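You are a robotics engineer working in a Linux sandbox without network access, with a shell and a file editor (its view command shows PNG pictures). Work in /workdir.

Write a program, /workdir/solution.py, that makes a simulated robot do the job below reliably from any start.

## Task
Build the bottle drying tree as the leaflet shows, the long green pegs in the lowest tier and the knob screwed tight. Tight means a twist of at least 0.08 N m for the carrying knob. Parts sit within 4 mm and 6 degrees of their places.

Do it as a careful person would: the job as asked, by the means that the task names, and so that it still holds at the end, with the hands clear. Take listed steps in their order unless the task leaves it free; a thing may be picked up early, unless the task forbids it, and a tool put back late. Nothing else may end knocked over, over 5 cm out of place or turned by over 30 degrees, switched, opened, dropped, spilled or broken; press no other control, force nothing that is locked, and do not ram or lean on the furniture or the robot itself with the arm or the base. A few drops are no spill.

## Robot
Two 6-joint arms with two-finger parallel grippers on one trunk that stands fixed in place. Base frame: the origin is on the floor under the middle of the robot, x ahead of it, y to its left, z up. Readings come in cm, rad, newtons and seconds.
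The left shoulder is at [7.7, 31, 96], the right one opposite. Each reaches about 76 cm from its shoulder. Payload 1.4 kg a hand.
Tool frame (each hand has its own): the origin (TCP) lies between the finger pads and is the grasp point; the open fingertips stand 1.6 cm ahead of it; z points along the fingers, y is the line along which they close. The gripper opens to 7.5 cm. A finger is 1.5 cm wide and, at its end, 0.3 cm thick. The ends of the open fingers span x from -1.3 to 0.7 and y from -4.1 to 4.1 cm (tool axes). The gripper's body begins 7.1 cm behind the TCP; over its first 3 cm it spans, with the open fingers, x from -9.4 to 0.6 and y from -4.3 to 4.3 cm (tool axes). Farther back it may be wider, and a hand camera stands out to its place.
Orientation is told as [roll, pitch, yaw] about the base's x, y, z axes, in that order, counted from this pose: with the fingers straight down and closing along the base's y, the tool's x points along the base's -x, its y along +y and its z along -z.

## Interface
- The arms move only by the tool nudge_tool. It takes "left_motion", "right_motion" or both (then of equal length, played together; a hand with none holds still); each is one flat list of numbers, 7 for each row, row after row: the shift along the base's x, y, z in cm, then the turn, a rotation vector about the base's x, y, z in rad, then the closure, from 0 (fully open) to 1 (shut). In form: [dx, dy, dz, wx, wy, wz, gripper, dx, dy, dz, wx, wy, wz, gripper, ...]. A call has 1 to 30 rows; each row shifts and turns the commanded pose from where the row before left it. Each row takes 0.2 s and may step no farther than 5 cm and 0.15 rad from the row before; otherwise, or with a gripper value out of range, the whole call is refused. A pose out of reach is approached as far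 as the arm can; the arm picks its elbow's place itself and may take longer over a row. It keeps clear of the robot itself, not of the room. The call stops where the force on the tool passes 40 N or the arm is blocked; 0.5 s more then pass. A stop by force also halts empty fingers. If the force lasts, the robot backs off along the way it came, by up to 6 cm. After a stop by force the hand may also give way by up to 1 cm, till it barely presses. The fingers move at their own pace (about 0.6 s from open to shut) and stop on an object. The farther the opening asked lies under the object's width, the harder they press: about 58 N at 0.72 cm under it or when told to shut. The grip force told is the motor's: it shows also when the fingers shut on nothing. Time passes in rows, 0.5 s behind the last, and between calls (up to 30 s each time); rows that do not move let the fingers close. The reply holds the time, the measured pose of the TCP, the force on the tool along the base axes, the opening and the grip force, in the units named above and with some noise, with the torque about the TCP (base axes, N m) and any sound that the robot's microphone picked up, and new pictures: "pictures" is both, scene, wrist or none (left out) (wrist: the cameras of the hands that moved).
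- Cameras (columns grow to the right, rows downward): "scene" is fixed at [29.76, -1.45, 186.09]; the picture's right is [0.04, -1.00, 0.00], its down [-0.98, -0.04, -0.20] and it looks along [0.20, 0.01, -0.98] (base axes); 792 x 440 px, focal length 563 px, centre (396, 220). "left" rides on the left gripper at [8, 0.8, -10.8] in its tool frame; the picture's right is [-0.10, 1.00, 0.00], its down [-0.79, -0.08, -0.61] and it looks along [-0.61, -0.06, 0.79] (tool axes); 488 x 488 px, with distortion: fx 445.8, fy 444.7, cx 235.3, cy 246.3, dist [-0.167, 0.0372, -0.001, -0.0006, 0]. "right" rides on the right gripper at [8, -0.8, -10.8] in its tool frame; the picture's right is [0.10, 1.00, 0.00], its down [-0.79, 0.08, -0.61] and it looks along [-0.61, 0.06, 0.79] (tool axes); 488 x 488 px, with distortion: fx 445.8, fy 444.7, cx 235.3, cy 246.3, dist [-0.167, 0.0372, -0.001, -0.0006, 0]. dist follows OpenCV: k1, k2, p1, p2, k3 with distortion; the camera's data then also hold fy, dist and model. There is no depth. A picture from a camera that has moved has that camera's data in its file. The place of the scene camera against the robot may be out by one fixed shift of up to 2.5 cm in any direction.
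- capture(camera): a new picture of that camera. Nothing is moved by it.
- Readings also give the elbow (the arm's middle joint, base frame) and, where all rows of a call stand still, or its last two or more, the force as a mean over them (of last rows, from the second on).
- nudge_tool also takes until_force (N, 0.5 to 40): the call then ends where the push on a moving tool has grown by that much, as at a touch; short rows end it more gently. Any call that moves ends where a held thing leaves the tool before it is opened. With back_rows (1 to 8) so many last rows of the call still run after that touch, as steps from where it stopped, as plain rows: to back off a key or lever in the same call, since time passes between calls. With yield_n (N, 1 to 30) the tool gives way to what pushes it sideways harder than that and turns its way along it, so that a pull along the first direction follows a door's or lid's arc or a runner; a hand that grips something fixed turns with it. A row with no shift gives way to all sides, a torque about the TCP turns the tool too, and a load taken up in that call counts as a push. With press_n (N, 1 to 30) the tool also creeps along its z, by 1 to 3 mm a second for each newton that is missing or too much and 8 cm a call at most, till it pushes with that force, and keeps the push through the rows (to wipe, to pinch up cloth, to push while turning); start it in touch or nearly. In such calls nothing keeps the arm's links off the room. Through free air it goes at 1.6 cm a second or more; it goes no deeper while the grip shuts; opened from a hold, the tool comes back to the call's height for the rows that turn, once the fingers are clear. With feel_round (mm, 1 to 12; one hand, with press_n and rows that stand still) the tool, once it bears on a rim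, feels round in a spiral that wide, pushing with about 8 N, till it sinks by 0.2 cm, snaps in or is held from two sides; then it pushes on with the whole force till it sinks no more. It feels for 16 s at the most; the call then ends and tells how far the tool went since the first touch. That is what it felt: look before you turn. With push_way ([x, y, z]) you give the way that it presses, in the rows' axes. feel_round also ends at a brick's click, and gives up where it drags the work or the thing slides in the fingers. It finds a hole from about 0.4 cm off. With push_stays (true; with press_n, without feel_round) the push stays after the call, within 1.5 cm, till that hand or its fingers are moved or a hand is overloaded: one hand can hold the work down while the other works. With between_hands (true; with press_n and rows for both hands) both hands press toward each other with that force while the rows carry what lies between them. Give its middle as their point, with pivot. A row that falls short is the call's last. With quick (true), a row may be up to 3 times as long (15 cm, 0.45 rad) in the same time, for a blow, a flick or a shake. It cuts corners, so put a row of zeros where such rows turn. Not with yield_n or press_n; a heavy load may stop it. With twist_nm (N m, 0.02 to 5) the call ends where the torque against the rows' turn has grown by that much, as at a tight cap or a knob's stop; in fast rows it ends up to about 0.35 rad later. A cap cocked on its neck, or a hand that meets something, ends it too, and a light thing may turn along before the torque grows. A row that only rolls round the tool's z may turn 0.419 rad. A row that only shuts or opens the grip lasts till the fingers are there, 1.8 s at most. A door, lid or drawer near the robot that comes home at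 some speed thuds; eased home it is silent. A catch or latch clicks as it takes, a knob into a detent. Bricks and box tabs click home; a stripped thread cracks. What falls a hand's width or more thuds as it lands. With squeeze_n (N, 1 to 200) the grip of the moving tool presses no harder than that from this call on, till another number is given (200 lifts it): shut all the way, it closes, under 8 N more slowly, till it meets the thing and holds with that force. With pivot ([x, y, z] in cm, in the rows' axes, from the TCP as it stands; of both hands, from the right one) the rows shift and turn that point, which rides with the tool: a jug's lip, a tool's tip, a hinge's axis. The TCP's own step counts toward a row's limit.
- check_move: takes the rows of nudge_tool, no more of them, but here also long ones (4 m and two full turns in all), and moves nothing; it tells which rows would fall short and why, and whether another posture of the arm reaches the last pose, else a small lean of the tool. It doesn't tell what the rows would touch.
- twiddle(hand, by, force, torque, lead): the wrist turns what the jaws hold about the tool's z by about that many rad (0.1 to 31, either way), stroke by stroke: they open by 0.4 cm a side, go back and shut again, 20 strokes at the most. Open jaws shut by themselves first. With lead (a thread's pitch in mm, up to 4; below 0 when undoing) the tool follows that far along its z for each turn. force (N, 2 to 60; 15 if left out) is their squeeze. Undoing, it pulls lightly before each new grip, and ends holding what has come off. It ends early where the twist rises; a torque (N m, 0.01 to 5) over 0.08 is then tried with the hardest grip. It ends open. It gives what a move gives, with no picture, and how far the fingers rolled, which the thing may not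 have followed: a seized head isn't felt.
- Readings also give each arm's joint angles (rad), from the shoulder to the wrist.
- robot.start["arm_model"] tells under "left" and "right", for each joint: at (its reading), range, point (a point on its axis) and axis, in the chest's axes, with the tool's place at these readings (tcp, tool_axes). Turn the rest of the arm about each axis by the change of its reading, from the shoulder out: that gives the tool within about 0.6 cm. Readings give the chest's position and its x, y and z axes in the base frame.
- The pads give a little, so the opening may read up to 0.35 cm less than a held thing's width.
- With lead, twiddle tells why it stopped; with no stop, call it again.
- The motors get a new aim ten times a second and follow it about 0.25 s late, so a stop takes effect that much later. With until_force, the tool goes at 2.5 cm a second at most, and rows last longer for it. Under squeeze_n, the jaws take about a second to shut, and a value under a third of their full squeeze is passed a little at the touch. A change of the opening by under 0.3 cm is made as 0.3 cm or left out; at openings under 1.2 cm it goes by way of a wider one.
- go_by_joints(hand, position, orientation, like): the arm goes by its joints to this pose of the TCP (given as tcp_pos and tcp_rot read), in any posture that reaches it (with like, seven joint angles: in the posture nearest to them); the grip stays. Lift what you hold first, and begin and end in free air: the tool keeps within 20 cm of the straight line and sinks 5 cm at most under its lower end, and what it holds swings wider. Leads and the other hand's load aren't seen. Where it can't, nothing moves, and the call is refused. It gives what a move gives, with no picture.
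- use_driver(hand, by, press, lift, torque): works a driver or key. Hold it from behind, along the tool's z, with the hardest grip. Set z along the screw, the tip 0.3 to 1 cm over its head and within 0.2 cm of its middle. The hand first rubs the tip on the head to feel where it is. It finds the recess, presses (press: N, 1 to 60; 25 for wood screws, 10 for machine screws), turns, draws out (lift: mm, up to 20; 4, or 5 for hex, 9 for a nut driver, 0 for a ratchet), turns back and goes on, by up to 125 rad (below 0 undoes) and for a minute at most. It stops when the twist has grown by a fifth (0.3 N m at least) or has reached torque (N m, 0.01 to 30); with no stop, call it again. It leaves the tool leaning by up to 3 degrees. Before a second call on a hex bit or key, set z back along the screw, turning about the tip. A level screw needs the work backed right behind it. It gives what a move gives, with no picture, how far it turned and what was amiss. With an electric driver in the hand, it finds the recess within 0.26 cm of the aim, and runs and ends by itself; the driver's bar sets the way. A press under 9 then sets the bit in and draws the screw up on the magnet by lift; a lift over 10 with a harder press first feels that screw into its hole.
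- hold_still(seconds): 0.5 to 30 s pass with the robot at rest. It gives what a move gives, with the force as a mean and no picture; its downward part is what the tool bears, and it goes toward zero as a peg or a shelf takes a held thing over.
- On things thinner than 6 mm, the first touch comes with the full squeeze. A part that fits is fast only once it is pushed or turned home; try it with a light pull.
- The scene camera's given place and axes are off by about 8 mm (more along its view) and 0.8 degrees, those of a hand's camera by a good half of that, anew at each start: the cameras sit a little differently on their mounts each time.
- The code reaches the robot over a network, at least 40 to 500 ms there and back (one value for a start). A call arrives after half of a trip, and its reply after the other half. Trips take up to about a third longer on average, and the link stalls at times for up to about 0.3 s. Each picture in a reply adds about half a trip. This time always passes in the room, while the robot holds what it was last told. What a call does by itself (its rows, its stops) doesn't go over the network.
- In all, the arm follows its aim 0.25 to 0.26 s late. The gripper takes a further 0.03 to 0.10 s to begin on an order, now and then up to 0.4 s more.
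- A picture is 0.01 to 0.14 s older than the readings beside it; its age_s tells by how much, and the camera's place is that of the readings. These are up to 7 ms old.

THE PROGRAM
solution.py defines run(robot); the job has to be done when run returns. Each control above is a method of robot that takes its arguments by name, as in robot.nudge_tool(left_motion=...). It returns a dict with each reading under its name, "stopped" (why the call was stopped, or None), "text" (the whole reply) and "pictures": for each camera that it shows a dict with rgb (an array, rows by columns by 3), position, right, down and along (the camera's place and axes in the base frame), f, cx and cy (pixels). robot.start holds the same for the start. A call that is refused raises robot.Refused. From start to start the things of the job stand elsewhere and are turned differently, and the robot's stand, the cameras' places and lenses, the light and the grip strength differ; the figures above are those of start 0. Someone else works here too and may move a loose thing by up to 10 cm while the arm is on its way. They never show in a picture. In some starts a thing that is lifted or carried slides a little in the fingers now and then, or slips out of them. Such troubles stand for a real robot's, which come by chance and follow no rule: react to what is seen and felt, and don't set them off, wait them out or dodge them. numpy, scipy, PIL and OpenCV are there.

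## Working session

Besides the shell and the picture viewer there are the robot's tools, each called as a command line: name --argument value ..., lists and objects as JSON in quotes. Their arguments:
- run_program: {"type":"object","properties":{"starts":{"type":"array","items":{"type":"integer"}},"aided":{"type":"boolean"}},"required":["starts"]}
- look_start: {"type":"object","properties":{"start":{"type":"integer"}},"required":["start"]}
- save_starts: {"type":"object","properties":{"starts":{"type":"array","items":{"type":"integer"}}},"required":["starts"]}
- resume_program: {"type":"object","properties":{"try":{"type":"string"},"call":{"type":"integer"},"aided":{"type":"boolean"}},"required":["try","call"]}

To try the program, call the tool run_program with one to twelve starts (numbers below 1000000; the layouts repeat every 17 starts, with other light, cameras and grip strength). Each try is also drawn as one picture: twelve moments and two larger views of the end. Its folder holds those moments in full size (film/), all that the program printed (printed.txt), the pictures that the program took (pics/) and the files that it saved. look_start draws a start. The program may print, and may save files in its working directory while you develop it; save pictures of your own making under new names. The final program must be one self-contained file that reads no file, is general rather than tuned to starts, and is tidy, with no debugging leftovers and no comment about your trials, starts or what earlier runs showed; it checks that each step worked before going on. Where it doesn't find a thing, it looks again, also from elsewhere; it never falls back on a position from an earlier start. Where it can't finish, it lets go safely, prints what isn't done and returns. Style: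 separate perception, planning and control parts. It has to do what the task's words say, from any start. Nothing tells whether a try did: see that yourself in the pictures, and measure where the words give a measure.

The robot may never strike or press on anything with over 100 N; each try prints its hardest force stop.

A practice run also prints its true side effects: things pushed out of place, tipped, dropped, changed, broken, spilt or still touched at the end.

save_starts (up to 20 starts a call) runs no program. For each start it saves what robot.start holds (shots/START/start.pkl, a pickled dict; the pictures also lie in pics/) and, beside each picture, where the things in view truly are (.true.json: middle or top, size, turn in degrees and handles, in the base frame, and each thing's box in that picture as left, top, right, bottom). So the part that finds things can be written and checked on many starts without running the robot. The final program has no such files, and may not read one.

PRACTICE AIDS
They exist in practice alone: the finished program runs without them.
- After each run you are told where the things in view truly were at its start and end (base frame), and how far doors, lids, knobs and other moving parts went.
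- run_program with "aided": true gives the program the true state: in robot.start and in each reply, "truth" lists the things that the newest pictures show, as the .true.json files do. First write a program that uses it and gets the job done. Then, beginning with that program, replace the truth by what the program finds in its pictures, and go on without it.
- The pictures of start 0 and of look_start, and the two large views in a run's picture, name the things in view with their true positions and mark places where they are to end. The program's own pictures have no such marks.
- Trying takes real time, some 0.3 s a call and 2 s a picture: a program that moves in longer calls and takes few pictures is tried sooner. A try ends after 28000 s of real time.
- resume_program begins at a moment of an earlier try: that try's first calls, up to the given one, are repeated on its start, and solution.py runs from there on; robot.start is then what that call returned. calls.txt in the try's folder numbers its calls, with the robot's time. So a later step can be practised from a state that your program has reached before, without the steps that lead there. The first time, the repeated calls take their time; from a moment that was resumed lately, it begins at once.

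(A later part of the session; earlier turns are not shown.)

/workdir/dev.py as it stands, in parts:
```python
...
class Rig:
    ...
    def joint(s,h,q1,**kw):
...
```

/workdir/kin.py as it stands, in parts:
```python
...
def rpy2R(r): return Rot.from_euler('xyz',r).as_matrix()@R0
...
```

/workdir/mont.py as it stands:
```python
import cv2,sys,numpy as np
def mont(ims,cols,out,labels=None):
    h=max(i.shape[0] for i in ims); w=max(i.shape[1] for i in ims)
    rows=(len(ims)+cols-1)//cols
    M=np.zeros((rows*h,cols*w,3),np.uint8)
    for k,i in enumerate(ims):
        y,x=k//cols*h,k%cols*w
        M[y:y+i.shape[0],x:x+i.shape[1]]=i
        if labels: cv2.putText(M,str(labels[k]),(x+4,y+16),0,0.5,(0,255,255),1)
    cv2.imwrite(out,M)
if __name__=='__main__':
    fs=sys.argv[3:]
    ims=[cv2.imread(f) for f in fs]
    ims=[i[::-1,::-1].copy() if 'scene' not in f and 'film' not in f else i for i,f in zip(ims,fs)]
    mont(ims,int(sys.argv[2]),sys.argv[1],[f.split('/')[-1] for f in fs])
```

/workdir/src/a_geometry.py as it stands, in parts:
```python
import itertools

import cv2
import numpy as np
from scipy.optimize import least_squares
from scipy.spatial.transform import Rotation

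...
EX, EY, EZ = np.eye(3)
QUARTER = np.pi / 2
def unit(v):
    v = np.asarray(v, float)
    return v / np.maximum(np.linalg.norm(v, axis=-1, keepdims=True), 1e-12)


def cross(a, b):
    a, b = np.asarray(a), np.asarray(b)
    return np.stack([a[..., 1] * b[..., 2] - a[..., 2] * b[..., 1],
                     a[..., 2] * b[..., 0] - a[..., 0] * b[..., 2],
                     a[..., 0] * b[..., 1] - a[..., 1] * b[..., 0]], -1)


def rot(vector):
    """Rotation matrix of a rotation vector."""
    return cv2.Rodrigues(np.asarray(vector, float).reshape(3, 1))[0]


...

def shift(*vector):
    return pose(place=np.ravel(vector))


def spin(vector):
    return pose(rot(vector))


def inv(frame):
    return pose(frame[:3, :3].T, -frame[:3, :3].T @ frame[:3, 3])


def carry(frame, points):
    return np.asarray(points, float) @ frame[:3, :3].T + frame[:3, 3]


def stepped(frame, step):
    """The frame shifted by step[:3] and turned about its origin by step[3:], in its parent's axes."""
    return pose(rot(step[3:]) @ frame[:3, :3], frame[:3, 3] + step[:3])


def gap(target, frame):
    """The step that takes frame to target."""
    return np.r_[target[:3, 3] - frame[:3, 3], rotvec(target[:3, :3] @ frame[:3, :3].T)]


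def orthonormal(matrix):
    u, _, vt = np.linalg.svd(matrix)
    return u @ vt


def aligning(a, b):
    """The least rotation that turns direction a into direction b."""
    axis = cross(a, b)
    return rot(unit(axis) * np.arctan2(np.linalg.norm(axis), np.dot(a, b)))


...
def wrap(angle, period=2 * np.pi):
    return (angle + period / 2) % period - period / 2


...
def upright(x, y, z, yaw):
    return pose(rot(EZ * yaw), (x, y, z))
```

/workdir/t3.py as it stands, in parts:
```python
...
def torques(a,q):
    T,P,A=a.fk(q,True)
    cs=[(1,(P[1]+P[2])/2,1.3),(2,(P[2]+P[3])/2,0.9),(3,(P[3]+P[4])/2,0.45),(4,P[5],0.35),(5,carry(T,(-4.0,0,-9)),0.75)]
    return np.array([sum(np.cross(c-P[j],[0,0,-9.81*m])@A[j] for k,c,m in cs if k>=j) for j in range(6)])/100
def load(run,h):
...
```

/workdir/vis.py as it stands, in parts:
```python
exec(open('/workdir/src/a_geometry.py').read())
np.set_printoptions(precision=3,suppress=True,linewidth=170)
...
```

View /workdir/v/leaf.png

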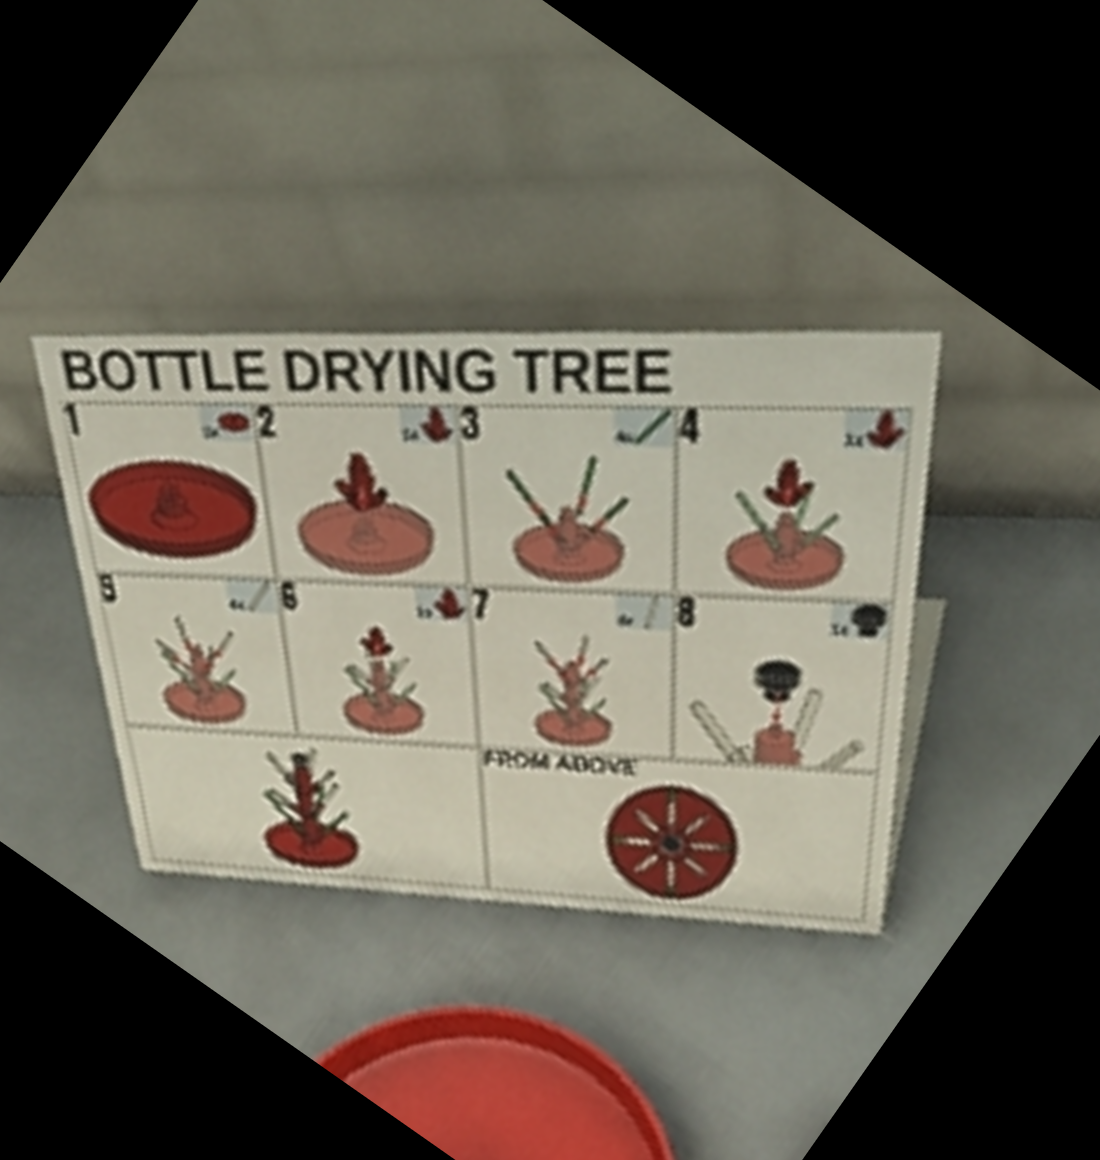

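```bash
cd /workdir && cat t3.py && python3 -c "
import pickle
s=pickle.load(open('shots/0/start.pkl','rb'))
print(s['text'][:2500])
print(s['arm_model']['left'])
print(s['pictures']['left'].keys())
"; ls runs/003_start4/pics | head -50
```

```text
from vis import *
import pickle,kin,dev,sys
def torques(a,q):
    T,P,A=a.fk(q,True)
    cs=[(1,(P[1]+P[2])/2,1.3),(2,(P[2]+P[3])/2,0.9),(3,(P[3]+P[4])/2,0.45),(4,P[5],0.35),(5,carry(T,(-4.0,0,-9)),0.75)]
    return np.array([sum(np.cross(c-P[j],[0,0,-9.81*m])@A[j] for k,c,m in cs if k>=j) for j in range(6)])/100
def load(run,h):
    st,log=pickle.load(open(f'runs/{run}/lite.pkl','rb')); F=[o for o in pickle.load(open(f'runs/{run}/fits.pkl','rb')) if o['h']==h and o['a']>0.65]
    a=kin.Arm(st,h); Xs=[]
    for o in F:
        r=log[o['i']-1][2]; o['q']=np.array(r[h+'_joint angles'])[kin.J]; Xs.append(inv(a.fk(o['q']))@o['Tc'])
    X=np.mean(Xs,0); X[:3,:3]=orthonormal(X[:3,:3])
    for o in F:
        o['q'],_=a.ik(o['Tc']@inv(X),o['q']); qc,_=a.ik(log[o['i']][1][h],o['q']); o['e']=qc-o['q']; o['tau']=torques(a,o['q'])
        o['L']=np.linalg.cholesky(np.linalg.inv(np.linalg.inv(o['H'])*1.0+np.diag([0.02**2]*3+[0.001**2]*3))).T
    return a,X,F
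def fit(a,X,F,feat,nf):
    def res(x,raw=False):
        R=[]
        for o in F:
            q=o['q']+x[:6]+feat(o,x[15:]); C=a.fk(q)@X@pose(rot(x[9:12]),x[6:9]); Dd=stepped(o['D'],np.r_[x[12:14],0,0,0,x[14]])
            e=gap(o['M'],inv(C)@Dd); R.append(e if raw else o['L']@e)
        return np.array(R) if raw else np.r_[np.ravel(R),x[12:14]/0.05,x[14]/0.005,x[9:12]/0.008,x[6:9]/0.4,x[15:]/0.1]
    r=least_squares(res,np.zeros(15+nf),loss='soft_l1',f_scale=3); return r.x,res(r.x,True)
if __name__=='__main__':
  for run in ('004_start4','004_start11'):
    for h in ('left','right'):
        a,X,F=load(run,h); print(run,h,'X',X[:3,3])
        for name,feat,nf in [('off',lambda o,x:0,0),('flex',lambda o,x:x*o['tau'],6),('flex+sg',lambda o,x:x[:6]*o['tau']+x[6:]*np.tanh(o['tau']/0.05),12),('flex+sg+dir',lambda o,x:x[:6]*o['tau']+x[6:12]*np.tanh(o['tau']/0.05)+x[12:]*o['e'],18)]:
            x,R=fit(a,X,F,feat,nf); print('  ',name,'rms',np.sqrt((R**2).mean(0))*[10,10,10,57,57,57]); 
            if nf in(6,18): print('       off',x[:6],'cam',x[6:12],'\n       ',x[15:])
time_s: 0.0
left_tcp_pos: [26.68, 45.57, 95.87]
left_tcp_rot: [0.014, 0.016, 0.006]
left_force: [0.0, 0.8, -0.6]
left_ft_torque: [-0.04, 0.01, -0.03]
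left_grip_width: 7.5
left_grip_force: 0.0
left_joint angles: [-0.546, 0.098, 0.0, 1.81, 1.239, 1.59, -0.539]
left_elbow: [9.91, 32.41, 122.3]
right_tcp_pos: [25.5, -47.09, 95.8]
right_tcp_rot: [-0.01, 0.012, -0.006]
right_force: [0.9, -1.0, 0.9]
right_ft_torque: [-0.03, 0.03, -0.02]
right_grip_width: 7.5
right_grip_force: 0.1
right_joint angles: [-0.613, 0.089, 0.0, 1.82, 1.236, 1.587, -0.607]
right_elbow: [9.6, -32.5, 122.31]
chest position: [-0.0, -0.0, 95.99]
chest axes: [[1.0, -0.0004, 0.0], [0.0004, 1.0, 0.0], [0.0, 0.0, 1.0]]
{'at': [-0.54611, 0.09721, 0.0, 1.81043, 1.23971, 1.59069, -0.53966], 'range': [[-2.58309, 3.01942], [-1.53589, 2.05949], [0.0, 0.0], [0.03491, 3.05433], [-1.53589, 1.53589], [0.03491, 3.10669], [-2.05949, 2.05949]], 'point': [[6.0, 30.0, -4.09], [7.71, 31.04, 0.0], [7.71, 31.04, 0.0], [9.9, 32.37, 26.28], [31.35, 45.41, 23.84], [34.69, 47.44, 16.42], [31.26, 45.44, 12.91]], 'axis': [[0.0, 0.0, -1.0], [-0.5194, 0.8545, 0.0], [0.0, 0.0, 0.0], [-0.5194, 0.8545, 0.0], [-0.5194, 0.8545, 0.0], [0.8545, 0.5194, -0.0058], [0.0153, -0.0141, 0.9998]], 'slides': [False, False, False, False, False, False, False], 'tcp': [26.66, 45.59, -0.12], 'tool_axes': [[-0.9999, -0.0065, 0.0152], [-0.0063, 0.9999, 0.0142], [-0.0153, 0.0141, -0.9998]]}
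dict_keys(['position', 'right', 'down', 'along', 'f', 'cx', 'cy', 'fy', 'dist', 'model', 'age_s', 'rgb'])
000_left.json
000_left.png
000_right.json
000_right.png
000_scene.json
000_scene.png
003_left.json
003_left.png
005_left.json
005_left.png
007_left.json
007_left.png
009_scene.json
009_scene.png
011_left.json
011_left.png
013_left.json
013_left.png
016_left.json
016_left.png
018_left.json
018_left.png
020_left.json
020_left.png
023_left.json
023_left.png
024_scene.json
024_scene.png
026_left.json
026_left.png
028_left.json
028_left.png
031_right.json
031_right.png
033_right.json
033_right.png
034_scene.json
034_scene.png
036_right.json
036_right.png
038_right.json
038_right.png
041_right.json
041_right.png
```

```bash
cd /workdir && cat > t15.py <<'E'
from vis import *
import pickle,kin
from t3 import torques
for run in ('004_start4','004_start11'):
    st,log=pickle.load(open(f'runs/{run}/lite.pkl','rb'))
    for h in ('left','right'):
        a=kin.Arm(st,h); E=[];Tq=[];G=[];Q=[]
        prev=None
        for t,c,r in log:
            if h+'_force' not in r: continue
            q=np.array(r[h+'_joint angles'])[kin.J]
            q,_=a.ik(kin.T_(kin.rpy2R(r[h+'_tcp_rot']),r[h+'_tcp_pos']),q)
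            if prev is not None and abs(q-prev).max()<1e-3: continue
            prev=q
            qc,_=a.ik(c[h],q); T,P,A=a.fk(q,True)
            Jm=np.vstack([np.cross(A,T[:3,3]-P).T/100,A.T])
            F=r.get(h+'_mean force',r[h+'_force'])
            E.append(qc-q); Tq.append(-Jm.T@np.r_[F,r[h+'_ft_torque']]); G.append(torques(a,q)); Q.append(q)
        E,Tq,G=map(np.array,(E,Tq,G)); print(run,h,len(E))
        for j in range(6):
            X=np.c_[E[:,j],G[:,j],np.ones(len(E))]; c=np.linalg.lstsq(X,Tq[:,j],rcond=None)[0]
            print('  j',j+1,'kp,g,c',c,'res',round(np.std(Tq[:,j]-X@c),3),'std',round(np.std(Tq[:,j]),3),'E sd',round(E[:,j].std()*1000,1))
st,log=pickle.load(open(f'runs/005_start11/log.pkl','rb'))
print(log[-5][2]['text'])
E
python3 t15.py
```

```text
004_start4 left 125
  j 1 kp,g,c [23.344  0.     0.039] res 0.346 std 0.355 E sd 3.4
  j 2 kp,g,c [ 0.106 -0.004 -0.086] res 0.287 std 0.287 E sd 11.9
  j 3 kp,g,c [54.633  0.197 -0.661] res 0.47 std 0.672 E sd 9.0
  j 4 kp,g,c [-18.988  -0.067   0.162] res 0.436 std 0.471 E sd 9.3
  j 5 kp,g,c [ 1.231 -0.169  0.018] res 0.095 std 0.101 E sd 7.8
  j 6 kp,g,c [6.024 0.637 0.018] res 0.078 std 0.091 E sd 7.9
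004_start4 right 126
  j 1 kp,g,c [16.9    0.    -0.012] res 0.229 std 0.242 E sd 4.6
  j 2 kp,g,c [-6.49  -0.084  0.593] res 0.322 std 0.349 E sd 13.1
  j 3 kp,g,c [71.577  0.277 -1.388] res 0.472 std 0.832 E sd 9.5
  j 4 kp,g,c [-39.613   0.15   -0.034] res 0.456 std 0.575 E sd 8.6
  j 5 kp,g,c [-0.846 -0.075  0.018] res 0.099 std 0.099 E sd 6.1
  j 6 kp,g,c [ 1.383 -0.354 -0.015] res 0.087 std 0.087 E sd 7.3
004_start11 left 131
  j 1 kp,g,c [10.466  0.     0.019] res 0.272 std 0.278 E sd 5.7
  j 2 kp,g,c [-8.078 -0.019  0.06 ] res 0.326 std 0.339 E sd 10.4
  j 3 kp,g,c [47.313 -0.183  1.119] res 0.531 std 0.728 E sd 10.5
  j 4 kp,g,c [-20.976  -0.094   0.074] res 0.465 std 0.49 E sd 7.6
  j 5 kp,g,c [-3.912 -0.169 -0.007] res 0.108 std 0.112 E sd 6.5
  j 6 kp,g,c [ 3.031  1.416 -0.002] res 0.073 std 0.076 E sd 7.5
004_start11 right 142
  j 1 kp,g,c [30.357  0.     0.012] res 0.295 std 0.312 E sd 3.4
  j 2 kp,g,c [-2.971 -0.04   0.209] res 0.3 std 0.309 E sd 11.7
  j 3 kp,g,c [48.742  0.759 -4.026] res 0.483 std 0.702 E sd 8.9
  j 4 kp,g,c [-20.791   0.547  -0.336] res 0.391 std 0.476 E sd 9.2
  j 5 kp,g,c [ 1.557 -0.097 -0.003] res 0.108 std 0.11 E sd 9.1
  j 6 kp,g,c [ 0.949 -0.368 -0.012] res 0.079 std 0.079 E sd 5.9
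time_s: 53.0
left_tcp_pos: [32.13, 2.53, 77.2]
left_tcp_rot: [-0.007, -0.49, -0.595]
left_force: [4.2, -1.4, 0.7]
left_ft_torque: [0.02, 0.07, -0.06]
left_grip_width: 0.0
left_grip_force: 39.1
left_joint angles: [0.833, 0.473, 0.0, 2.192, -0.003, 1.676, 0.209]
left_elbow: [15.39, 19.62, 119.51]
right_tcp_pos: [28.91, -49.31, 105.94]
right_tcp_rot: [-0.005, -0.33, -0.702]
right_force: [1.2, 0.6, -0.2]
right_ft_torque: [0.01, 0.04, -0.03]
right_grip_width: 7.5
right_grip_force: 0.0
right_joint angles: [-0.698, 0.012, 0.0, 1.487, 1.312, 1.578, 0.003]
right_elbow: [7.8, -31.48, 122.39]
left joints allow a turn about the tool's z of: [2.269, -1.92]
chest position: [0.01, 0.0, 96.02]
chest axes: [[1.0, 0.0, 0.0], [0.0, 1.0, 0.0], [0.0, 0.0, 1.0]]
```

```bash
cd /workdir && cat > src/c_arm.py <<'E'


# =============================================================================
# The arm's kinematics
# =============================================================================

SIDES = ("left", "right")
REAL_JOINTS = [0, 1, 3, 4, 5, 6]
FINGERS_DOWN = np.diag([-1.0, 1.0, -1.0])
SHOULDER_OUT, UPPER_ARM, FOREARM, WRIST_DROP = 2.0, 26.4, np.array([24.5, 0.0, 6.0]), 7.4
TCP_FROM_WRIST = np.array([4.4, 0.0, 16.63])
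FULL_OPENING = 7.5


def turns(axis, angles):
    """Rotation matrices about one of the base axes."""
    angles = np.asarray(angles, float)
    i, j = (axis + 1) % 3, (axis + 2) % 3
    out = np.zeros(angles.shape + (3, 3))
    out[..., axis, axis] = 1
    out[..., i, i] = out[..., j, j] = np.cos(angles)
    out[..., j, i], out[..., i, j] = np.sin(angles), -np.sin(angles)
    return out


def poses(rotations, places):
    out = np.zeros(np.broadcast_shapes(np.shape(rotations)[:-2], np.shape(places)[:-1]) + (4, 4))
    out[..., :3, :3], out[..., :3, 3], out[..., 3, 3] = rotations, places, 1
    return out


class Chain:
    """One arm as its maker describes it. All methods also take stacks of postures."""

    def __init__(self, start, side):
        model = start["arm_model"][side]
        first, second = np.array(model["point"][:2])
        self.root = np.array(start["chest position"]) + [first[0], first[1], second[2]]
        self.sense = np.sign(model["axis"][0][2])
        self.low, self.high = np.array(model["range"])[REAL_JOINTS].T

    def links(self, q):
        """The frames of the six links; the last is the tool's."""
        q = np.moveaxis(np.asarray(q, float), -1, 0)
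        turret = turns(2, self.sense * q[0])
        upper = turret @ turns(1, q[1])
        fore = turret @ turns(1, q[1] + q[2] - QUARTER)
        bracket = turret @ turns(1, q[1] + q[2] + q[3] - np.pi)
        swivel = bracket @ turns(0, -self.sense * (q[4] - QUARTER))
        tool = swivel @ turns(2, -self.sense * q[5]) @ FINGERS_DOWN
        shoulder = self.root + turret[..., 0] * SHOULDER_OUT
        elbow = shoulder + upper[..., 2] * UPPER_ARM
        knuckle = elbow + fore @ FOREARM
        wrist = knuckle - bracket[..., 2] * WRIST_DROP
        return [poses(turret, self.root), poses(upper, shoulder), poses(fore, elbow), poses(bracket, knuckle),
                poses(swivel, wrist), poses(tool, wrist + tool @ TCP_FROM_WRIST)]

    def tool(self, q):
        return self.links(q)[5]

    def axes(self, q):
        """Points on the joints' axes, their directions, and the link frames, for one posture."""
        links = self.links(q)
        points = np.array([links[k][:3, 3] for k in (0, 1, 2, 3, 4, 4)])
        across = links[0][:3, 1]
        return points, np.array([self.sense * EZ, across, across, across, -self.sense * links[3][:3, 0],
                                 self.sense * links[5][:3, 2]]), links

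    def jacobian(self, q):
        points, axes, links = self.axes(q)
        return np.vstack([cross(axes, links[5][:3, 3] - points).T, axes.T])

    def gravity(self, q):
        """The torque in N m that the arm's weight puts on each joint."""
        points, axes, links = self.axes(q)
        centres = np.array([points[0], points[1:3].mean(0), points[2:4].mean(0), points[3:5].mean(0), points[4],
                            carry(links[5], (-4.0, 0.0, -9.0))])
        weights = np.array([0.0, 1.3, 0.9, 0.45, 0.35, 0.75])[:, None] * [0.0, 0.0, -0.0981]
        return np.array([cross(centres[k:] - points[k], weights[k:]).sum(0) @ axes[k] for k in range(6)])

    def solve(self, tool):
        """The posture for a tool pose; one that is out of reach comes out with a straight elbow."""
        wrist = tool[..., :3, 3] - tool[..., :3, :3] @ TCP_FROM_WRIST - self.root
        azimuth = np.arctan2(wrist[..., 1], wrist[..., 0])
        m = turns(2, -azimuth) @ tool[..., :3, :3] @ FINGERS_DOWN
        pitch = np.arctan2(m[..., 0, 2], m[..., 2, 2])
        lean, roll = -np.arcsin(np.clip(m[..., 1, 2], -1, 1)), np.arctan2(m[..., 1, 0], m[..., 1, 1])
        out = np.hypot(wrist[..., 0], wrist[..., 1]) - SHOULDER_OUT + WRIST_DROP * np.sin(pitch)
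        up = wrist[..., 2] + WRIST_DROP * np.cos(pitch)
        length = np.linalg.norm(FOREARM)
        bend = np.arccos(np.clip((out ** 2 + up ** 2 - UPPER_ARM ** 2 - length ** 2) / (2 * UPPER_ARM * length), -1, 1))
        shoulder = np.arctan2(out, up) - np.arctan2(length * np.sin(bend), UPPER_ARM + length * np.cos(bend))
        elbow = bend + np.arctan2(FOREARM[2], FOREARM[0])
        return np.stack([self.sense * azimuth, shoulder, elbow, wrap(pitch + np.pi - shoulder - elbow),
                         QUARTER - self.sense * lean, -self.sense * roll], -1)
E
cat > t15.py <<'E'
exec(open('src/a_geometry.py').read()+open('src/c_arm.py').read())
np.set_printoptions(precision=2,suppress=True,linewidth=170)
import pickle,kin
print({tuple(np.round(Chain(pickle.load(open(f'shots/{i}/start.pkl','rb')),'left').root,1)) for i in range(17)})
for run in ('004_start4','004_start11'):
    st,log=pickle.load(open(f'runs/{run}/lite.pkl','rb'))
    for h in ('left','right'):
        a=Chain(st,h); E=[];G=[];D=[];R=[]
        prev=None
        for t,c,r in log:
            if h+'_force' not in r: continue
            q0=np.array(r[h+'_joint angles'])[kin.J]; T=kin.T_(kin.rpy2R(r[h+'_tcp_rot']),r[h+'_tcp_pos'])
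            q=a.solve(T); R.append(q-q0)
            if prev is not None and abs(q-prev).max()>2e-3:
                E.append(a.solve(c[h])-q); G.append(a.gravity(q)); D.append(q-prev)
            prev=q
        E,G,D,R=map(np.array,(E,G,D,R)); print(run,h,len(E),'ik-read',1000*R.mean(0),1000*R.std(0))
        for j in range(6):
            m=abs(D[:,j])>0.03; s=np.sign(D[m,j]); g=G[m,j]
            X=np.c_[0*s+1,g,s,s*abs(g)]; y=E[m,j]*1000; c=np.linalg.solve(X.T@X+np.diag([.01,.05,.01,.05]),X.T@y)
            m2=(abs(D[:,j])>0.002)&(abs(D[:,j])<0.03); s2=np.sign(D[m2,j]); g2=G[m2,j]; r2=(E[m2,j]*1000-np.c_[0*s2+1,g2,s2,s2*abs(g2)]@c)*s2
            print('  j',j+1,m.sum(),c,'res',round(np.std(y-X@c),1),'g',g.min().round(1),g.max().round(1),'| small',m2.sum(),r2.mean().round(1),r2.std().round(1))
q=np.array([.2,.3,1.4,.8,1.2,.5]); print(abs(a.jacobian(q)-np.array([gap(a.tool(q+1e-5*e),a.tool(q))/1e-5 for e in np.eye(6)]).T).max())
E
python3 t15.py
```

```text
{(np.float64(6.0), np.float64(30.0), np.float64(96.0))}
004_start4 left 95 ik-read [ 0.41  0.35 -0.71  0.45 -0.18  0.51] [0.81 0.77 1.07 1.09 0.73 0.86]
  j 1 27 [-0.62  0.    3.22  0.  ] res 1.6 g 0.0 0.0 | small 20 1.0 2.3
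  j 2 24 [ 7.68 -0.91  4.54  1.1 ] res 3.2 g 6.2 9.7 | small 24 -3.9 9.0
  j 3 24 [ 17.82  -4.74 -18.39   5.39] res 5.7 g 4.9 5.4 | small 45 -3.4 7.1
  j 4 24 [0.97 7.32 9.16 5.64] res 4.0 g 0.0 1.4 | small 42 -3.6 9.0
  j 5 26 [-0.31 -0.63  9.6   3.81] res 2.5 g -0.2 0.4 | small 10 -7.9 6.4
  j 6 28 [-2.65 -0.7   8.31  1.74] res 2.7 g -0.0 0.0 | small 24 -0.5 4.6
004_start4 right 100 ik-read [-0.24  0.43 -0.86  0.63 -0.08  0.09] [0.77 0.96 1.04 0.99 0.85 1.07]
  j 1 29 [0.6  0.   4.83 0.  ] res 1.6 g 0.0 0.0 | small 30 -1.4 3.2
  j 2 22 [ 0.89 -0.41 10.75  0.37] res 7.3 g 5.3 9.6 | small 31 -2.0 9.8
  j 3 26 [-16.83   2.47  -1.99   2.35] res 5.4 g 4.8 5.5 | small 49 -3.0 6.5
  j 4 26 [ 0.86 -2.6  11.06 -5.47] res 5.9 g -0.0 1.4 | small 37 -3.4 7.3
  j 5 26 [ 0.74 -1.24  8.42 -0.05] res 2.4 g -0.2 0.3 | small 15 -8.4 6.1
  j 6 29 [ 0.95 -1.57  7.86  0.17] res 2.8 g -0.0 0.0 | small 28 -2.5 6.0
004_start11 left 103 ik-read [-0.25 -0.64  1.78 -1.04  0.04 -0.11] [0.75 0.91 1.16 1.   0.95 0.91]
  j 1 24 [-0.84  0.    4.22  0.  ] res 3.3 g 0.0 0.0 | small 32 0.1 3.9
  j 2 24 [-9.06  0.97  1.58  1.29] res 3.5 g 6.1 10.3 | small 25 1.4 5.0
  j 3 26 [-5.05  0.36 -0.01  2.05] res 5.6 g 5.0 6.1 | small 43 -2.3 7.4
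  j 4 25 [ 0.4   3.61  5.06 10.47] res 4.6 g 0.2 1.3 | small 44 -8.3 7.9
  j 5 27 [-0.39  3.43  7.69  7.77] res 2.5 g -0.2 0.3 | small 20 -7.1 5.9
  j 6 28 [-1.29  0.11  9.    0.42] res 3.3 g -0.0 0.0 | small 24 -4.3 6.2
004_start11 right 113 ik-read [-0.22 -0.47  1.59 -1.05 -0.22 -0.2 ] [0.76 0.92 1.15 1.15 0.85 0.95]
  j 1 27 [-0.24  0.    3.43  0.  ] res 1.8 g 0.0 0.0 | small 28 -1.3 3.4
  j 2 25 [10.53 -1.45  3.91  1.28] res 3.8 g 5.3 10.5 | small 27 -2.1 6.4
  j 3 28 [ 1.   -0.54 -7.96  3.14] res 5.8 g 4.9 6.1 | small 45 -3.8 8.0
  j 4 29 [ 0.47 -2.51  7.02  3.38] res 5.1 g 0.0 1.4 | small 40 -3.3 7.9
  j 5 28 [-0.86  5.84 10.76  5.78] res 2.1 g -0.2 0.4 | small 22 -6.6 7.5
  j 6 28 [ 1.99 -6.56  6.38 -0.02] res 2.8 g -0.0 0.0 | small 39 -3.3 5.1
0.00021269652084043855
```

```bash
cd /workdir && cat > src/b_parts.py <<'E'


# =============================================================================
# Shapes: solids for hiding and clearance, edges for the cameras
# =============================================================================

class Solids:
    """Boxes, and cylinders along their own z. A bore below zero marks a box."""

    def __init__(self, frames=(), halves=(), bores=()):
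        self.frames = np.reshape(frames, (-1, 4, 4))
        self.halves = np.reshape(halves, (-1, 3))
        self.bores = np.reshape(bores, -1)

    def __add__(self, other):
        return Solids(np.r_[self.frames, other.frames], np.r_[self.halves, other.halves], np.r_[self.bores, other.bores])

    def moved(self, frame):
        return Solids(frame @ self.frames, self.halves, self.bores)

    def clearance(self, centres, radii, enough=4.0):
        """The gap between each ball and the nearest solid, counted up to `enough`."""
        points = centres.reshape(-1, 3)
        radii = np.broadcast_to(radii, centres.shape[:-1]).ravel()
        gaps = np.full(len(points), float(enough))
        lows, highs = (points - (radii + enough)[:, None]).T.copy(), (points + (radii + enough)[:, None]).T.copy()
        for frame, half, bore in zip(self.frames, self.halves, self.bores):
            span = np.abs(frame[:3, :3]) @ half
            near = np.flatnonzero(lows[2] < frame[2, 3] + span[2])
            for k in range(3):
                near = near[(lows[k, near] < frame[k, 3] + span[k]) & (highs[k, near] > frame[k, 3] - span[k])]
            local = (points[near] - frame[:3, 3]) @ frame[:3, :3]
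            over = np.abs(local) - half
            if bore >= 0:
                radial = np.hypot(local[:, 0], local[:, 1])
                over = np.c_[np.maximum(radial - half[0], bore - radial if bore else -np.inf), over[:, 2]]
            distance = np.linalg.norm(np.maximum(over, 0), axis=1) + np.minimum(over.max(1), 0)
            gaps[near] = np.minimum(gaps[near], distance - radii[near])
        return gaps.reshape(centres.shape[:-1])

    def hide(self, points, eye, slack=0.04):
        """For each point, whether a solid lies between it and the eye."""
        axes, origins = self.frames[:, :3, :3], self.frames[:, None, :3, 3]
        start = (points - origins) @ axes
        ray = (eye - points) @ axes
        ray = np.where(np.abs(ray) < 1e-9, 1e-9, ray)
        half = self.halves[:, None] - slack
        near, far = (-half - start) / ray, (half - start) / ray
        enter = np.maximum(np.minimum(near, far).max(2), 0)
        leave = np.minimum(np.maximum(near, far).min(2), 1)
        a, b, c = ((u[..., :2] * v[..., :2]).sum(2) for u, v in ((ray, ray), (start, ray), (start, start)))
        root = np.sqrt(np.maximum(b * b - a * (c - half[..., 0] ** 2), 0))
        bore = self.bores[:, None]
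        enter = np.where(bore >= 0, np.maximum(enter, (-b - root) / a), enter)
        leave = np.where(bore >= 0, np.minimum(leave, (-b + root) / a), leave)
        widest = np.maximum(*(a * t * t + 2 * b * t + c for t in (enter, leave)))
        return ((enter < leave) & ((bore <= 0) | (widest > (bore + slack) ** 2))).any(0)


def block(middle, half, rotation=np.eye(3)):
    return Solids(pose(rotation, middle), half, -1.0)


def rod(a, b, radius, bore=0.0):
    a, b = np.array(a, float), np.array(b, float)
    axis = unit(b - a)
    return Solids(pose(aligning(EZ, axis * (1 if axis[2] >= 0 else -1)), (a + b) / 2),
                  (radius, radius, np.linalg.norm(b - a) / 2), bore)


class Shape:
    """A part in its own frame, standing on z = 0."""

    def __init__(self, colour, girth, spacing=0.35):
        self.colour, self.girth, self.spacing = colour, girth, spacing
        self.solids = Solids()
        self.points, self.tangents, self.core = np.zeros((3, 0, 3))
        self.flanks = []

    def _edge(self, points, tangents):
        self.points = np.r_[self.points, points]
        self.tangents = np.r_[self.tangents, np.broadcast_to(tangents, points.shape)]

    def _along(self, a, b):
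        count = max(2, round(np.linalg.norm(b - a) / self.spacing))
        return a + ((np.arange(count) + 0.5) / count)[:, None] * (b - a)

    def bar(self, a, b):
        self._edge(self._along(a, b), unit(b - a))

    def ring(self, centre, radius, axis=EZ):
        count = int(np.clip(2 * np.pi * radius / self.spacing, 14, 110))
        angles = np.arange(count) * 2 * np.pi / count
        spokes = np.c_[np.cos(angles), np.sin(angles), np.zeros(count)] @ aligning(EZ, axis).T
        self._edge(centre + radius * spokes, cross(axis, spokes))

    def flank(self, a, b, radius):
        self.flanks.append((a, b, radius))
        self.core = np.r_[self.core, self._along(a, b)[1::2]]

    def square(self, frame, half_x, half_y, low, high=None):
        """The edges of a rectangle at one height, or of the block between two heights."""
        corners = np.array([[1, 1], [-1, 1], [-1, -1], [1, -1]]) * [half_x, half_y]
        for here, there in zip(corners, np.roll(corners, 1, 0)):
            for z in (low,) if high is None else (low, high):
                self.bar(*carry(frame, [[*here, z], [*there, z]]))
            if high is not None:
                self.bar(*carry(frame, [[*here, low], [*here, high]]))

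    def outline(self, eye):
        """Points on the edges, and the edges' directions, as seen from the eye."""
        points, tangents = [self.points], [self.tangents]
        for a, b, radius in self.flanks:
            axis = unit(b - a)
            toward = eye - a - axis * np.dot(eye - a, axis)
            lean = min(radius / np.linalg.norm(toward), 1.0)
            for sign in (1, -1):
                out = radius * (lean * unit(toward) + sign * np.sqrt(1 - lean * lean) * cross(axis, unit(toward)))
                points.append(self._along(a, b) + out)
                tangents.append(np.broadcast_to(axis, points[-1].shape))
        return np.vstack(points), np.vstack(tangents)


# =============================================================================
# The parts of the kit
# =============================================================================

DISH_RADIUS, DISH_RIM, DISH_FLOOR, DISH_BOSS = 12.2, 2.83, 0.72, 3.5
COLUMN_RADIUS, COLUMN_HEIGHT = 1.9, 7.5
PLUG_HALF, PLUG_HEIGHT, PLUG_CHAMFER = 1.0, 2.0, 0.24
STUD_RADIUS, STUD_HEIGHT = 0.54, 1.4
SOCKET_TILT, SOCKET_MOUTH, SOCKET_DEPTH = np.radians(40), (4.29, 0.0, 3.59), 2.8
SOCKET_OUTER, SOCKET_INNER = 0.95, 0.615
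PEG_RADIUS, PEG_LENGTHS = 0.6, {"green": 13.0, "white": 9.5}
RACK_HALF, RACK_HEIGHT, RACK_FLOOR = (7.0, 4.6), 3.2, 0.8
RACK_HOLES = [(x, y) for x in (-4.6, 0.0, 4.6) for y in (-2.4, 2.4)]
KNOB_RADIUS, KNOB_HEIGHT, KNOB_STEM, KNOB_STEM_RADIUS = 2.2, 3.0, 1.2, 1.2

MOUTHS = [spin(EZ * k * QUARTER) @ pose(rot(EY * SOCKET_TILT), SOCKET_MOUTH) for k in range(4)]


def add_plug(shape, frame):
    shoulder, top = PLUG_HEIGHT - PLUG_CHAMFER, PLUG_HALF - PLUG_CHAMFER
    shape.solids += block(EZ * shoulder / 2, (PLUG_HALF, PLUG_HALF, shoulder / 2)).moved(frame)
    shape.solids += block(EZ * PLUG_HEIGHT / 2, (top, top, PLUG_HEIGHT / 2)).moved(frame)
    shape.square(frame, PLUG_HALF, PLUG_HALF, 0.0, shoulder)
    shape.square(frame, top, top, PLUG_HEIGHT)
    return shape


def add_stud(shape, frame):
    foot, top = carry(frame, [0 * EZ, STUD_HEIGHT * EZ])
    shape.solids += rod(foot, top, STUD_RADIUS)
    shape.flank(foot, top, STUD_RADIUS)
    shape.ring(top, STUD_RADIUS)
    shape.ring(foot, STUD_RADIUS)
    return shape


def dish_shape():
    shape = Shape("red", 2 * DISH_RADIUS)
    shape.solids += rod(0 * EZ, DISH_FLOOR * EZ, 11.65) + rod(DISH_FLOOR * EZ, 1.8 * EZ, 11.75, 11.4)
    shape.solids += rod(1.8 * EZ, DISH_RIM * EZ, 12.05, 11.8) + rod(0 * EZ, DISH_BOSS * EZ, 2.065)
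    for height, radius in ((DISH_RIM, DISH_RADIUS), (DISH_RIM, 11.84), (DISH_FLOOR, 11.256), (0.0, 11.65),
                           (DISH_FLOOR, 3.4), (1.8, 2.065), (DISH_BOSS, 2.065)):
        shape.ring(height * EZ, radius)
    shape.flank(1.8 * EZ, DISH_BOSS * EZ, 2.065)
    shape.core = turns(2, np.arange(24) * np.pi / 12) @ [11.0, 0.0, 2.0]
    return shape


def tier_shape():
    shape = Shape("red", 8.0)
    shape.solids += rod(0 * EZ, COLUMN_HEIGHT * EZ, COLUMN_RADIUS)
    shape.flank(0 * EZ, COLUMN_HEIGHT * EZ, COLUMN_RADIUS)
    for height in (0.0, COLUMN_HEIGHT):
        shape.ring(height * EZ, COLUMN_RADIUS)
    for mouth in MOUTHS:
        end, axis = mouth[:3, 3], mouth[:3, 2]
        shape.solids += rod(end - 3.7 * axis, end, SOCKET_OUTER)
        shape.flank(end - 3.4 * axis, end - 0.1 * axis, SOCKET_OUTER)
        shape.ring(end, SOCKET_OUTER, axis)
        shape.ring(end, SOCKET_INNER, axis)
    return shape


def peg_shape(colour):
    shape, length = Shape(colour, 2 * PEG_RADIUS, 0.25), PEG_LENGTHS[colour]
    shape.solids += rod(0.1 * EZ, (length - 0.1) * EZ, PEG_RADIUS)
    shape.flank(0.15 * EZ, (length - 0.15) * EZ, PEG_RADIUS)
    for height in (0.07, length - 0.07):
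        shape.ring(height * EZ, PEG_RADIUS - 0.03)
    return shape


def rack_shape():
    shape = Shape("wood", 2 * RACK_HALF[1])
    shape.solids += block(EZ * RACK_HEIGHT / 2, (*RACK_HALF, RACK_HEIGHT / 2))
    shape.square(np.eye(4), *RACK_HALF, 0.0, RACK_HEIGHT)
    shape.core = np.array([(x, y, RACK_HEIGHT) for x in (-6.3, -2.3, 2.3, 6.3) for y in (-4.0, 0.0, 4.0)])
    return shape


def knob_shape():
    shape = Shape("black", 2 * KNOB_RADIUS, 0.25)
    shape.solids += rod(0 * EZ, KNOB_STEM * EZ, KNOB_STEM_RADIUS) + rod(KNOB_STEM * EZ, KNOB_HEIGHT * EZ, KNOB_RADIUS)
    shape.flank(KNOB_STEM * EZ, KNOB_HEIGHT * EZ, KNOB_RADIUS)
    shape.flank(0 * EZ, KNOB_STEM * EZ, KNOB_STEM_RADIUS)
    for height, radius in ((0.0, KNOB_STEM_RADIUS), (KNOB_STEM, KNOB_RADIUS), (KNOB_HEIGHT, KNOB_RADIUS)):
        shape.ring(height * EZ, radius)
    return shape


DISH_SEAT = shift(EZ * DISH_BOSS)
TIER_SEAT = upright(0.0, 0.0, COLUMN_HEIGHT, np.pi / 4)
SHAPES = {"bare dish": dish_shape(), "dish": add_plug(dish_shape(), DISH_SEAT),
          "bare tier": tier_shape(), "tier": add_plug(tier_shape(), TIER_SEAT),
          "top tier": add_stud(tier_shape(), TIER_SEAT),
          "plug": add_plug(Shape("red", 2.0, 0.2), np.eye(4)), "stud": add_stud(Shape("red", 1.0, 0.2), np.eye(4)),
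          "green": peg_shape("green"), "white": peg_shape("white"), "rack": rack_shape(), "knob": knob_shape()}
E
python3 - <<'E'
import re
g=open('/workdir/src/a_geometry.py').read(); c=open('/workdir/src/c_arm.py').read()
i=c.index('def turns'); j=c.index('class Chain')
g=g.replace('def shift(*vector):',c[i:j]+'def shift(*vector):'); c=c[:i]+c[j:]
g=g.replace('import itertools\n\n','').replace('from scipy.optimize import least_squares\n','')
g=g.replace('def rot(vector):','''def skew(v):
    return np.array([[0.0, -v[2], v[1]], [v[2], 0.0, -v[0]], [-v[1], v[0], 0.0]])


def rot(vector):''')
g=g.replace('def orthonormal','''def lever(arm):
    """Turns a step about one point into the same step about a point that lies `arm` from it."""
    out = np.eye(6)
    out[:3, 3:] = -skew(arm)
    return out


def both(rotation):
    """Turns the shift and the turn of a step alike."""
    return np.kron(np.eye(2), rotation)


def orthonormal''')
open('/workdir/src/a_geometry.py','w').write(g)
c+='''

def finger_balls():
    """Balls (x, y, z, radius) that fill the finger on the tool's +y side, its pad lying in y = 0."""
    balls = []
    for z, back, thickness in ((1.4, -0.9, 0.4), (0.5, -1.7, 0.55), (-0.5, -2.8, 0.8), (-1.6, -4.0, 1.25),
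                               (-2.8, -5.4, 1.8), (-4.2, -7.6, 2.4), (-5.6, -9.4, 2.7)):
        radius = thickness / 2
        count = int(np.ceil((0.6 - back - thickness) / max(0.9, 1.2 * radius))) + 1
        balls += [(x, radius, z, radius) for x in np.linspace(0.6 - radius, back + radius, count)]
    return np.array(balls)


def ball_row(a, b, radius, count):
    return np.c_[np.linspace(a, b, count), np.full(count, radius)]


FINGER_BALLS = finger_balls()
PALM_BALLS = np.vstack([ball_row((x, -2.9, -7.2), (x, 2.9, -7.2), 1.7, 4) for x in (-8.0, -5.6, -3.2, -0.8)]
                       + [ball_row((-4.4, 0, -10.5), (-4.4, 0, -18.0), 3.1, 4),
                          ball_row((-1.0, 0, -12.3), (6.8, 0, -12.3), 0.9, 7)])
LINK_BALLS = {1: ball_row((0, 0, 8.0), (0, 0, UPPER_ARM), 4.2, 5),
              2: np.r_[ball_row((3.0, 0, 5.0), FOREARM, 3.8, 6)],
              3: ball_row((4.5, 0, -WRIST_DROP), (8.0, 0, -WRIST_DROP), 3.4, 2)}
FINGER_SOLIDS = (block((-0.35, 0.25, 0.6), (1.1, 0.35, 1.1)) + block((-1.1, 0.55, -1.0), (1.8, 0.65, 1.0))
                 + block((-2.4, 1.0, -3.0), (3.1, 1.1, 1.1)) + block((-4.4, 1.35, -5.4), (5.1, 1.45, 1.4)))
PALM_SOLIDS = (block((-4.4, 0, -7.2), (5.1, 4.4, 1.7)) + rod((-4.4, 0, -8.5), (-4.4, 0, -20.0), 3.1)
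               + block((3.0, 0, -12.6), (4.6, 0.9, 0.6)))
LINK_SOLIDS = {1: rod((0, 0, -4.0), (0, 0, UPPER_ARM + 4), 4.2), 2: rod((0, 0, 5.0), FOREARM + 3.5 * EX, 3.8),
               3: rod((3.0, 0, -WRIST_DROP), (10.0, 0, -WRIST_DROP), 3.4)}
MIRROR = spin(EX * np.pi) @ np.diag([1.0, 1.0, -1.0, 1.0])
'''
open('/workdir/src/c_arm.py','w').write(c)
E
cat > src/d_world.py <<'E'


# =============================================================================
# Perception 1: what is known of the world, kept by a Kalman filter
# =============================================================================

TABLE_HEIGHT = 74.0


def spread_of(across, height, tilt, yaw):
    """The variances of a pose in its parent's axes."""
    return np.diag(np.square([across, across, height, tilt, tilt, yaw]))


class Body:
    """A rigid thing whose pose is known, up to some error, relative to its parent."""

    def __init__(self, world, kind, parent, local, spread):
        self.world, self.kind = world, kind
        self.slot = world.enrol(self, 6)
        self.attach(parent, local, spread)

    @property
    def shape(self):
        return SHAPES[self.kind]

    def attach(self, parent, local, spread):
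        self.parent, self.local = parent, local
        cov = self.world.cov
        cov[self.slot], cov[:, self.slot] = 0.0, 0.0
        cov[self.slot, self.slot] = spread

    def loosen(self, spread, pivot=(0.0, 0.0, 0.0)):
        """Allows for an unseen move about a point of the body."""
        arm = lever(-self.local[:3, :3] @ pivot)
        self.world.cov[self.slot, self.slot] += arm @ spread @ arm.T

    def correct(self, step):
        self.local = stepped(self.local, step)

    def pose(self):
        return self.local if self.parent is None else self.parent.pose() @ self.local

    def sensitivity(self):
        """How the pose in the base frame follows from the errors that the filter keeps."""
        out, axes = np.zeros((6, len(self.world.cov))), np.eye(3)
        if self.parent is not None:
            axes = self.parent.pose()[:3, :3]
            out = lever(axes @ self.local[:3, 3]) @ self.parent.sensitivity()
        out[:, self.slot] = both(axes)
        return out

    def rests_on(self, other):
        return self is other or (isinstance(self.parent, Body) and self.parent.rests_on(other))

    def solids(self):
        return self.shape.solids.moved(self.pose())


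class Arm:
    """An arm as it truly is: its readings, and the errors that set the links off from them."""

    OFFSET, DRIFT, LASH, FLEX, BASE = slice(0, 6), slice(6, 12), slice(12, 18), slice(18, 21), slice(21, 27)
    DRIFT_SIZE = np.array([1.5, 2.0, 2.5, 3.0, 3.0, 3.0]) * 1e-3
    DRIFT_RANGE = 0.8

    def __init__(self, world, start, side):
        self.world, self.side, self.chain = world, side, Chain(start, side)
        self.slot = world.enrol(self, 27)
        self.errors = np.zeros(27)
        self.errors[self.FLEX] = [0.001, 0.0015, 0.003]
        sigmas = np.r_[0.02, 0.02, 0.02, 0.07, 0.03, 0.04, self.DRIFT_SIZE, np.full(6, 1e-3), 1e-3, 1.5e-3, 2e-3,
                       2.0, 2.0, 2.0, 0.005, 0.005, 0.002]
        world.cov[self.slot, self.slot] = np.diag(sigmas ** 2)
        self.reading, self.drive, self.opening = None, np.zeros(6), FULL_OPENING
        self.take(start)
        mount = inv(self.pose()) @ camera_pose(start["pictures"][side])
        self.camera = Body(world, "camera", self, mount, spread_of(0.4, 0.5, 0.008, 0.008))
        world.fuse(self.sensitivity(), np.diag([1.5 ** -2] * 3 + [0.0] * 3), np.zeros(6))

    def take(self, reply):
        """Takes in new readings; the finely told place of the tool sharpens the rounded joint angles."""
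        q = np.array(reply[self.side + "_joint angles"], float)[REAL_JOINTS]
        told = pose(Rotation.from_euler("xyz", reply[self.side + "_tcp_rot"]).as_matrix() @ FINGERS_DOWN,
                    reply[self.side + "_tcp_pos"])
        weights = np.array([0.04] * 3 + [0.7] * 3)
        rows = weights[:, None] * self.chain.jacobian(q)
        q += np.linalg.solve(rows.T @ rows + np.eye(6), rows.T @ (weights * gap(told, self.chain.tool(q))))
        if self.reading is not None:
            travel = np.linalg.norm(q - self.reading)
            self._fade(np.exp(-travel / self.DRIFT_RANGE) if travel > 0.003 else 1.0)
        self.reading, self.opening, self.told = q, reply[self.side + "_grip_width"], told
        self.terms = self.error_terms(q, self.drive)

    def _fade(self, kept):
        index = np.arange(self.slot.start, self.slot.stop)[self.DRIFT]
        cov = self.world.cov
        self.errors[self.DRIFT] *= kept
        cov[index] *= kept
        cov[:, index] *= kept
        cov[index, index] += (1 - kept ** 2) * self.DRIFT_SIZE ** 2

    def error_terms(self, q, drive):
        return np.c_[np.eye(6), np.eye(6), np.diag(drive), np.diag(self.chain.gravity(q))[:, 1:4]]

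    def correct(self, step):
        self.errors += step

    def base(self):
        return stepped(shift(self.chain.root), self.errors[self.BASE]) @ shift(-self.chain.root)

    def posture(self):
        return self.reading + self.terms @ self.errors[:21]

    def reading_for(self, posture, drive):
        return posture - self.error_terms(posture, drive) @ self.errors[:21]

    def solve(self, tool):
        return self.chain.solve(inv(self.base()) @ tool)

    def tool(self, posture):
        return self.base() @ self.chain.tool(posture)

    def pose(self):
        return self.tool(self.posture())

    def jacobian(self, posture):
        return both(self.base()[:3, :3]) @ self.chain.jacobian(posture)

    def sensitivity(self):
        out = np.zeros((6, len(self.world.cov)))
        out[:, self.slot] = np.c_[self.jacobian(self.posture()) @ self.terms,
                                  lever(self.pose()[:3, 3] - self.chain.root)]
        return out

    def hand_solids(self, opening):
        finger = FINGER_SOLIDS.moved(shift(EY * opening / 2))
        return finger + finger.moved(MIRROR) + PALM_SOLIDS

    def solids(self, with_camera=True):
        links = self.base() @ np.array(self.chain.links(self.posture()))
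        solids = self.hand_solids(self.opening).moved(links[5])
        for link, shape in LINK_SOLIDS.items():
            solids += shape.moved(links[link])
        return solids + block(-1.5 * EZ, (1.4, 1.4, 1.4)).moved(self.camera.pose()) if with_camera else solids


def camera_pose(picture):
    return pose(orthonormal(np.c_[picture["right"], picture["down"], picture["along"]]), picture["position"])


class World:
    """The arms, the cameras and the parts, with one covariance for all their errors."""

    def __init__(self, start):
        self.members, self.cov, self.parts = [], np.zeros((0, 0)), []
        self.arms = {side: Arm(self, start, side) for side in SIDES}
        self.scene_camera = Body(self, "camera", None, camera_pose(start["pictures"]["scene"]),
                                 spread_of(1.2, 1.5, 0.012, 0.012))
        self.table = Body(self, "table", None, shift(EZ * TABLE_HEIGHT), spread_of(0.0, 0.7, 0.0005, 0.0))
        self.furniture = Solids()

    def enrol(self, member, size):
        self.members.append(member)
        self.cov = np.pad(self.cov, (0, size))
        return slice(len(self.cov) - size, len(self.cov))

    def add(self, kind, parent, local, spread):
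        self.parts.append(Body(self, kind, parent, local, spread))
        return self.parts[-1]

    def of_kind(self, *kinds):
        return [part for part in self.parts if part.kind in kinds]

    def held_by(self, arm):
        return next((part for part in self.parts if part.parent is arm), None)

    def solids(self, without=()):
        return sum((part.solids() for part in self.parts if part not in without), Solids())

    def relation(self, frame, body):
        """The body's pose in another's frame, how it follows from the filter's errors, and its variances."""
        here, there = frame.pose(), body.pose()
        rows = both(here[:3, :3].T) @ (body.sensitivity() - lever(there[:3, 3] - here[:3, 3]) @ frame.sensitivity())
        return inv(here) @ there, rows, rows @ self.cov @ rows.T

    def fuse(self, rows, information, pull):
        """Takes in a measurement of rows @ errors, given as its information and information times value."""
        shared = self.cov @ rows.T
        gain = shared @ np.linalg.inv(np.eye(len(rows)) + information @ rows @ shared)
        step = gain @ pull
        self.cov -= gain @ information @ shared.T
        self.cov = (self.cov + self.cov.T) / 2
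        for member in self.members:
            member.correct(step[member.slot])
E
python3 - <<'E'
import pickle,sys,numpy as np,cv2
sys.path.insert(0,'/workdir')
from mont import mont
ims=[cv2.resize(pickle.load(open(f'/workdir/shots/{i}/start.pkl','rb'))['pictures']['scene']['rgb'][:,:,::-1],None,fx=.5,fy=.5,interpolation=cv2.INTER_AREA) for i in range(1,17)]
mont(ims,4,'/workdir/v/a.png',list(range(1,17)))
E
```

```text
(no output)
```

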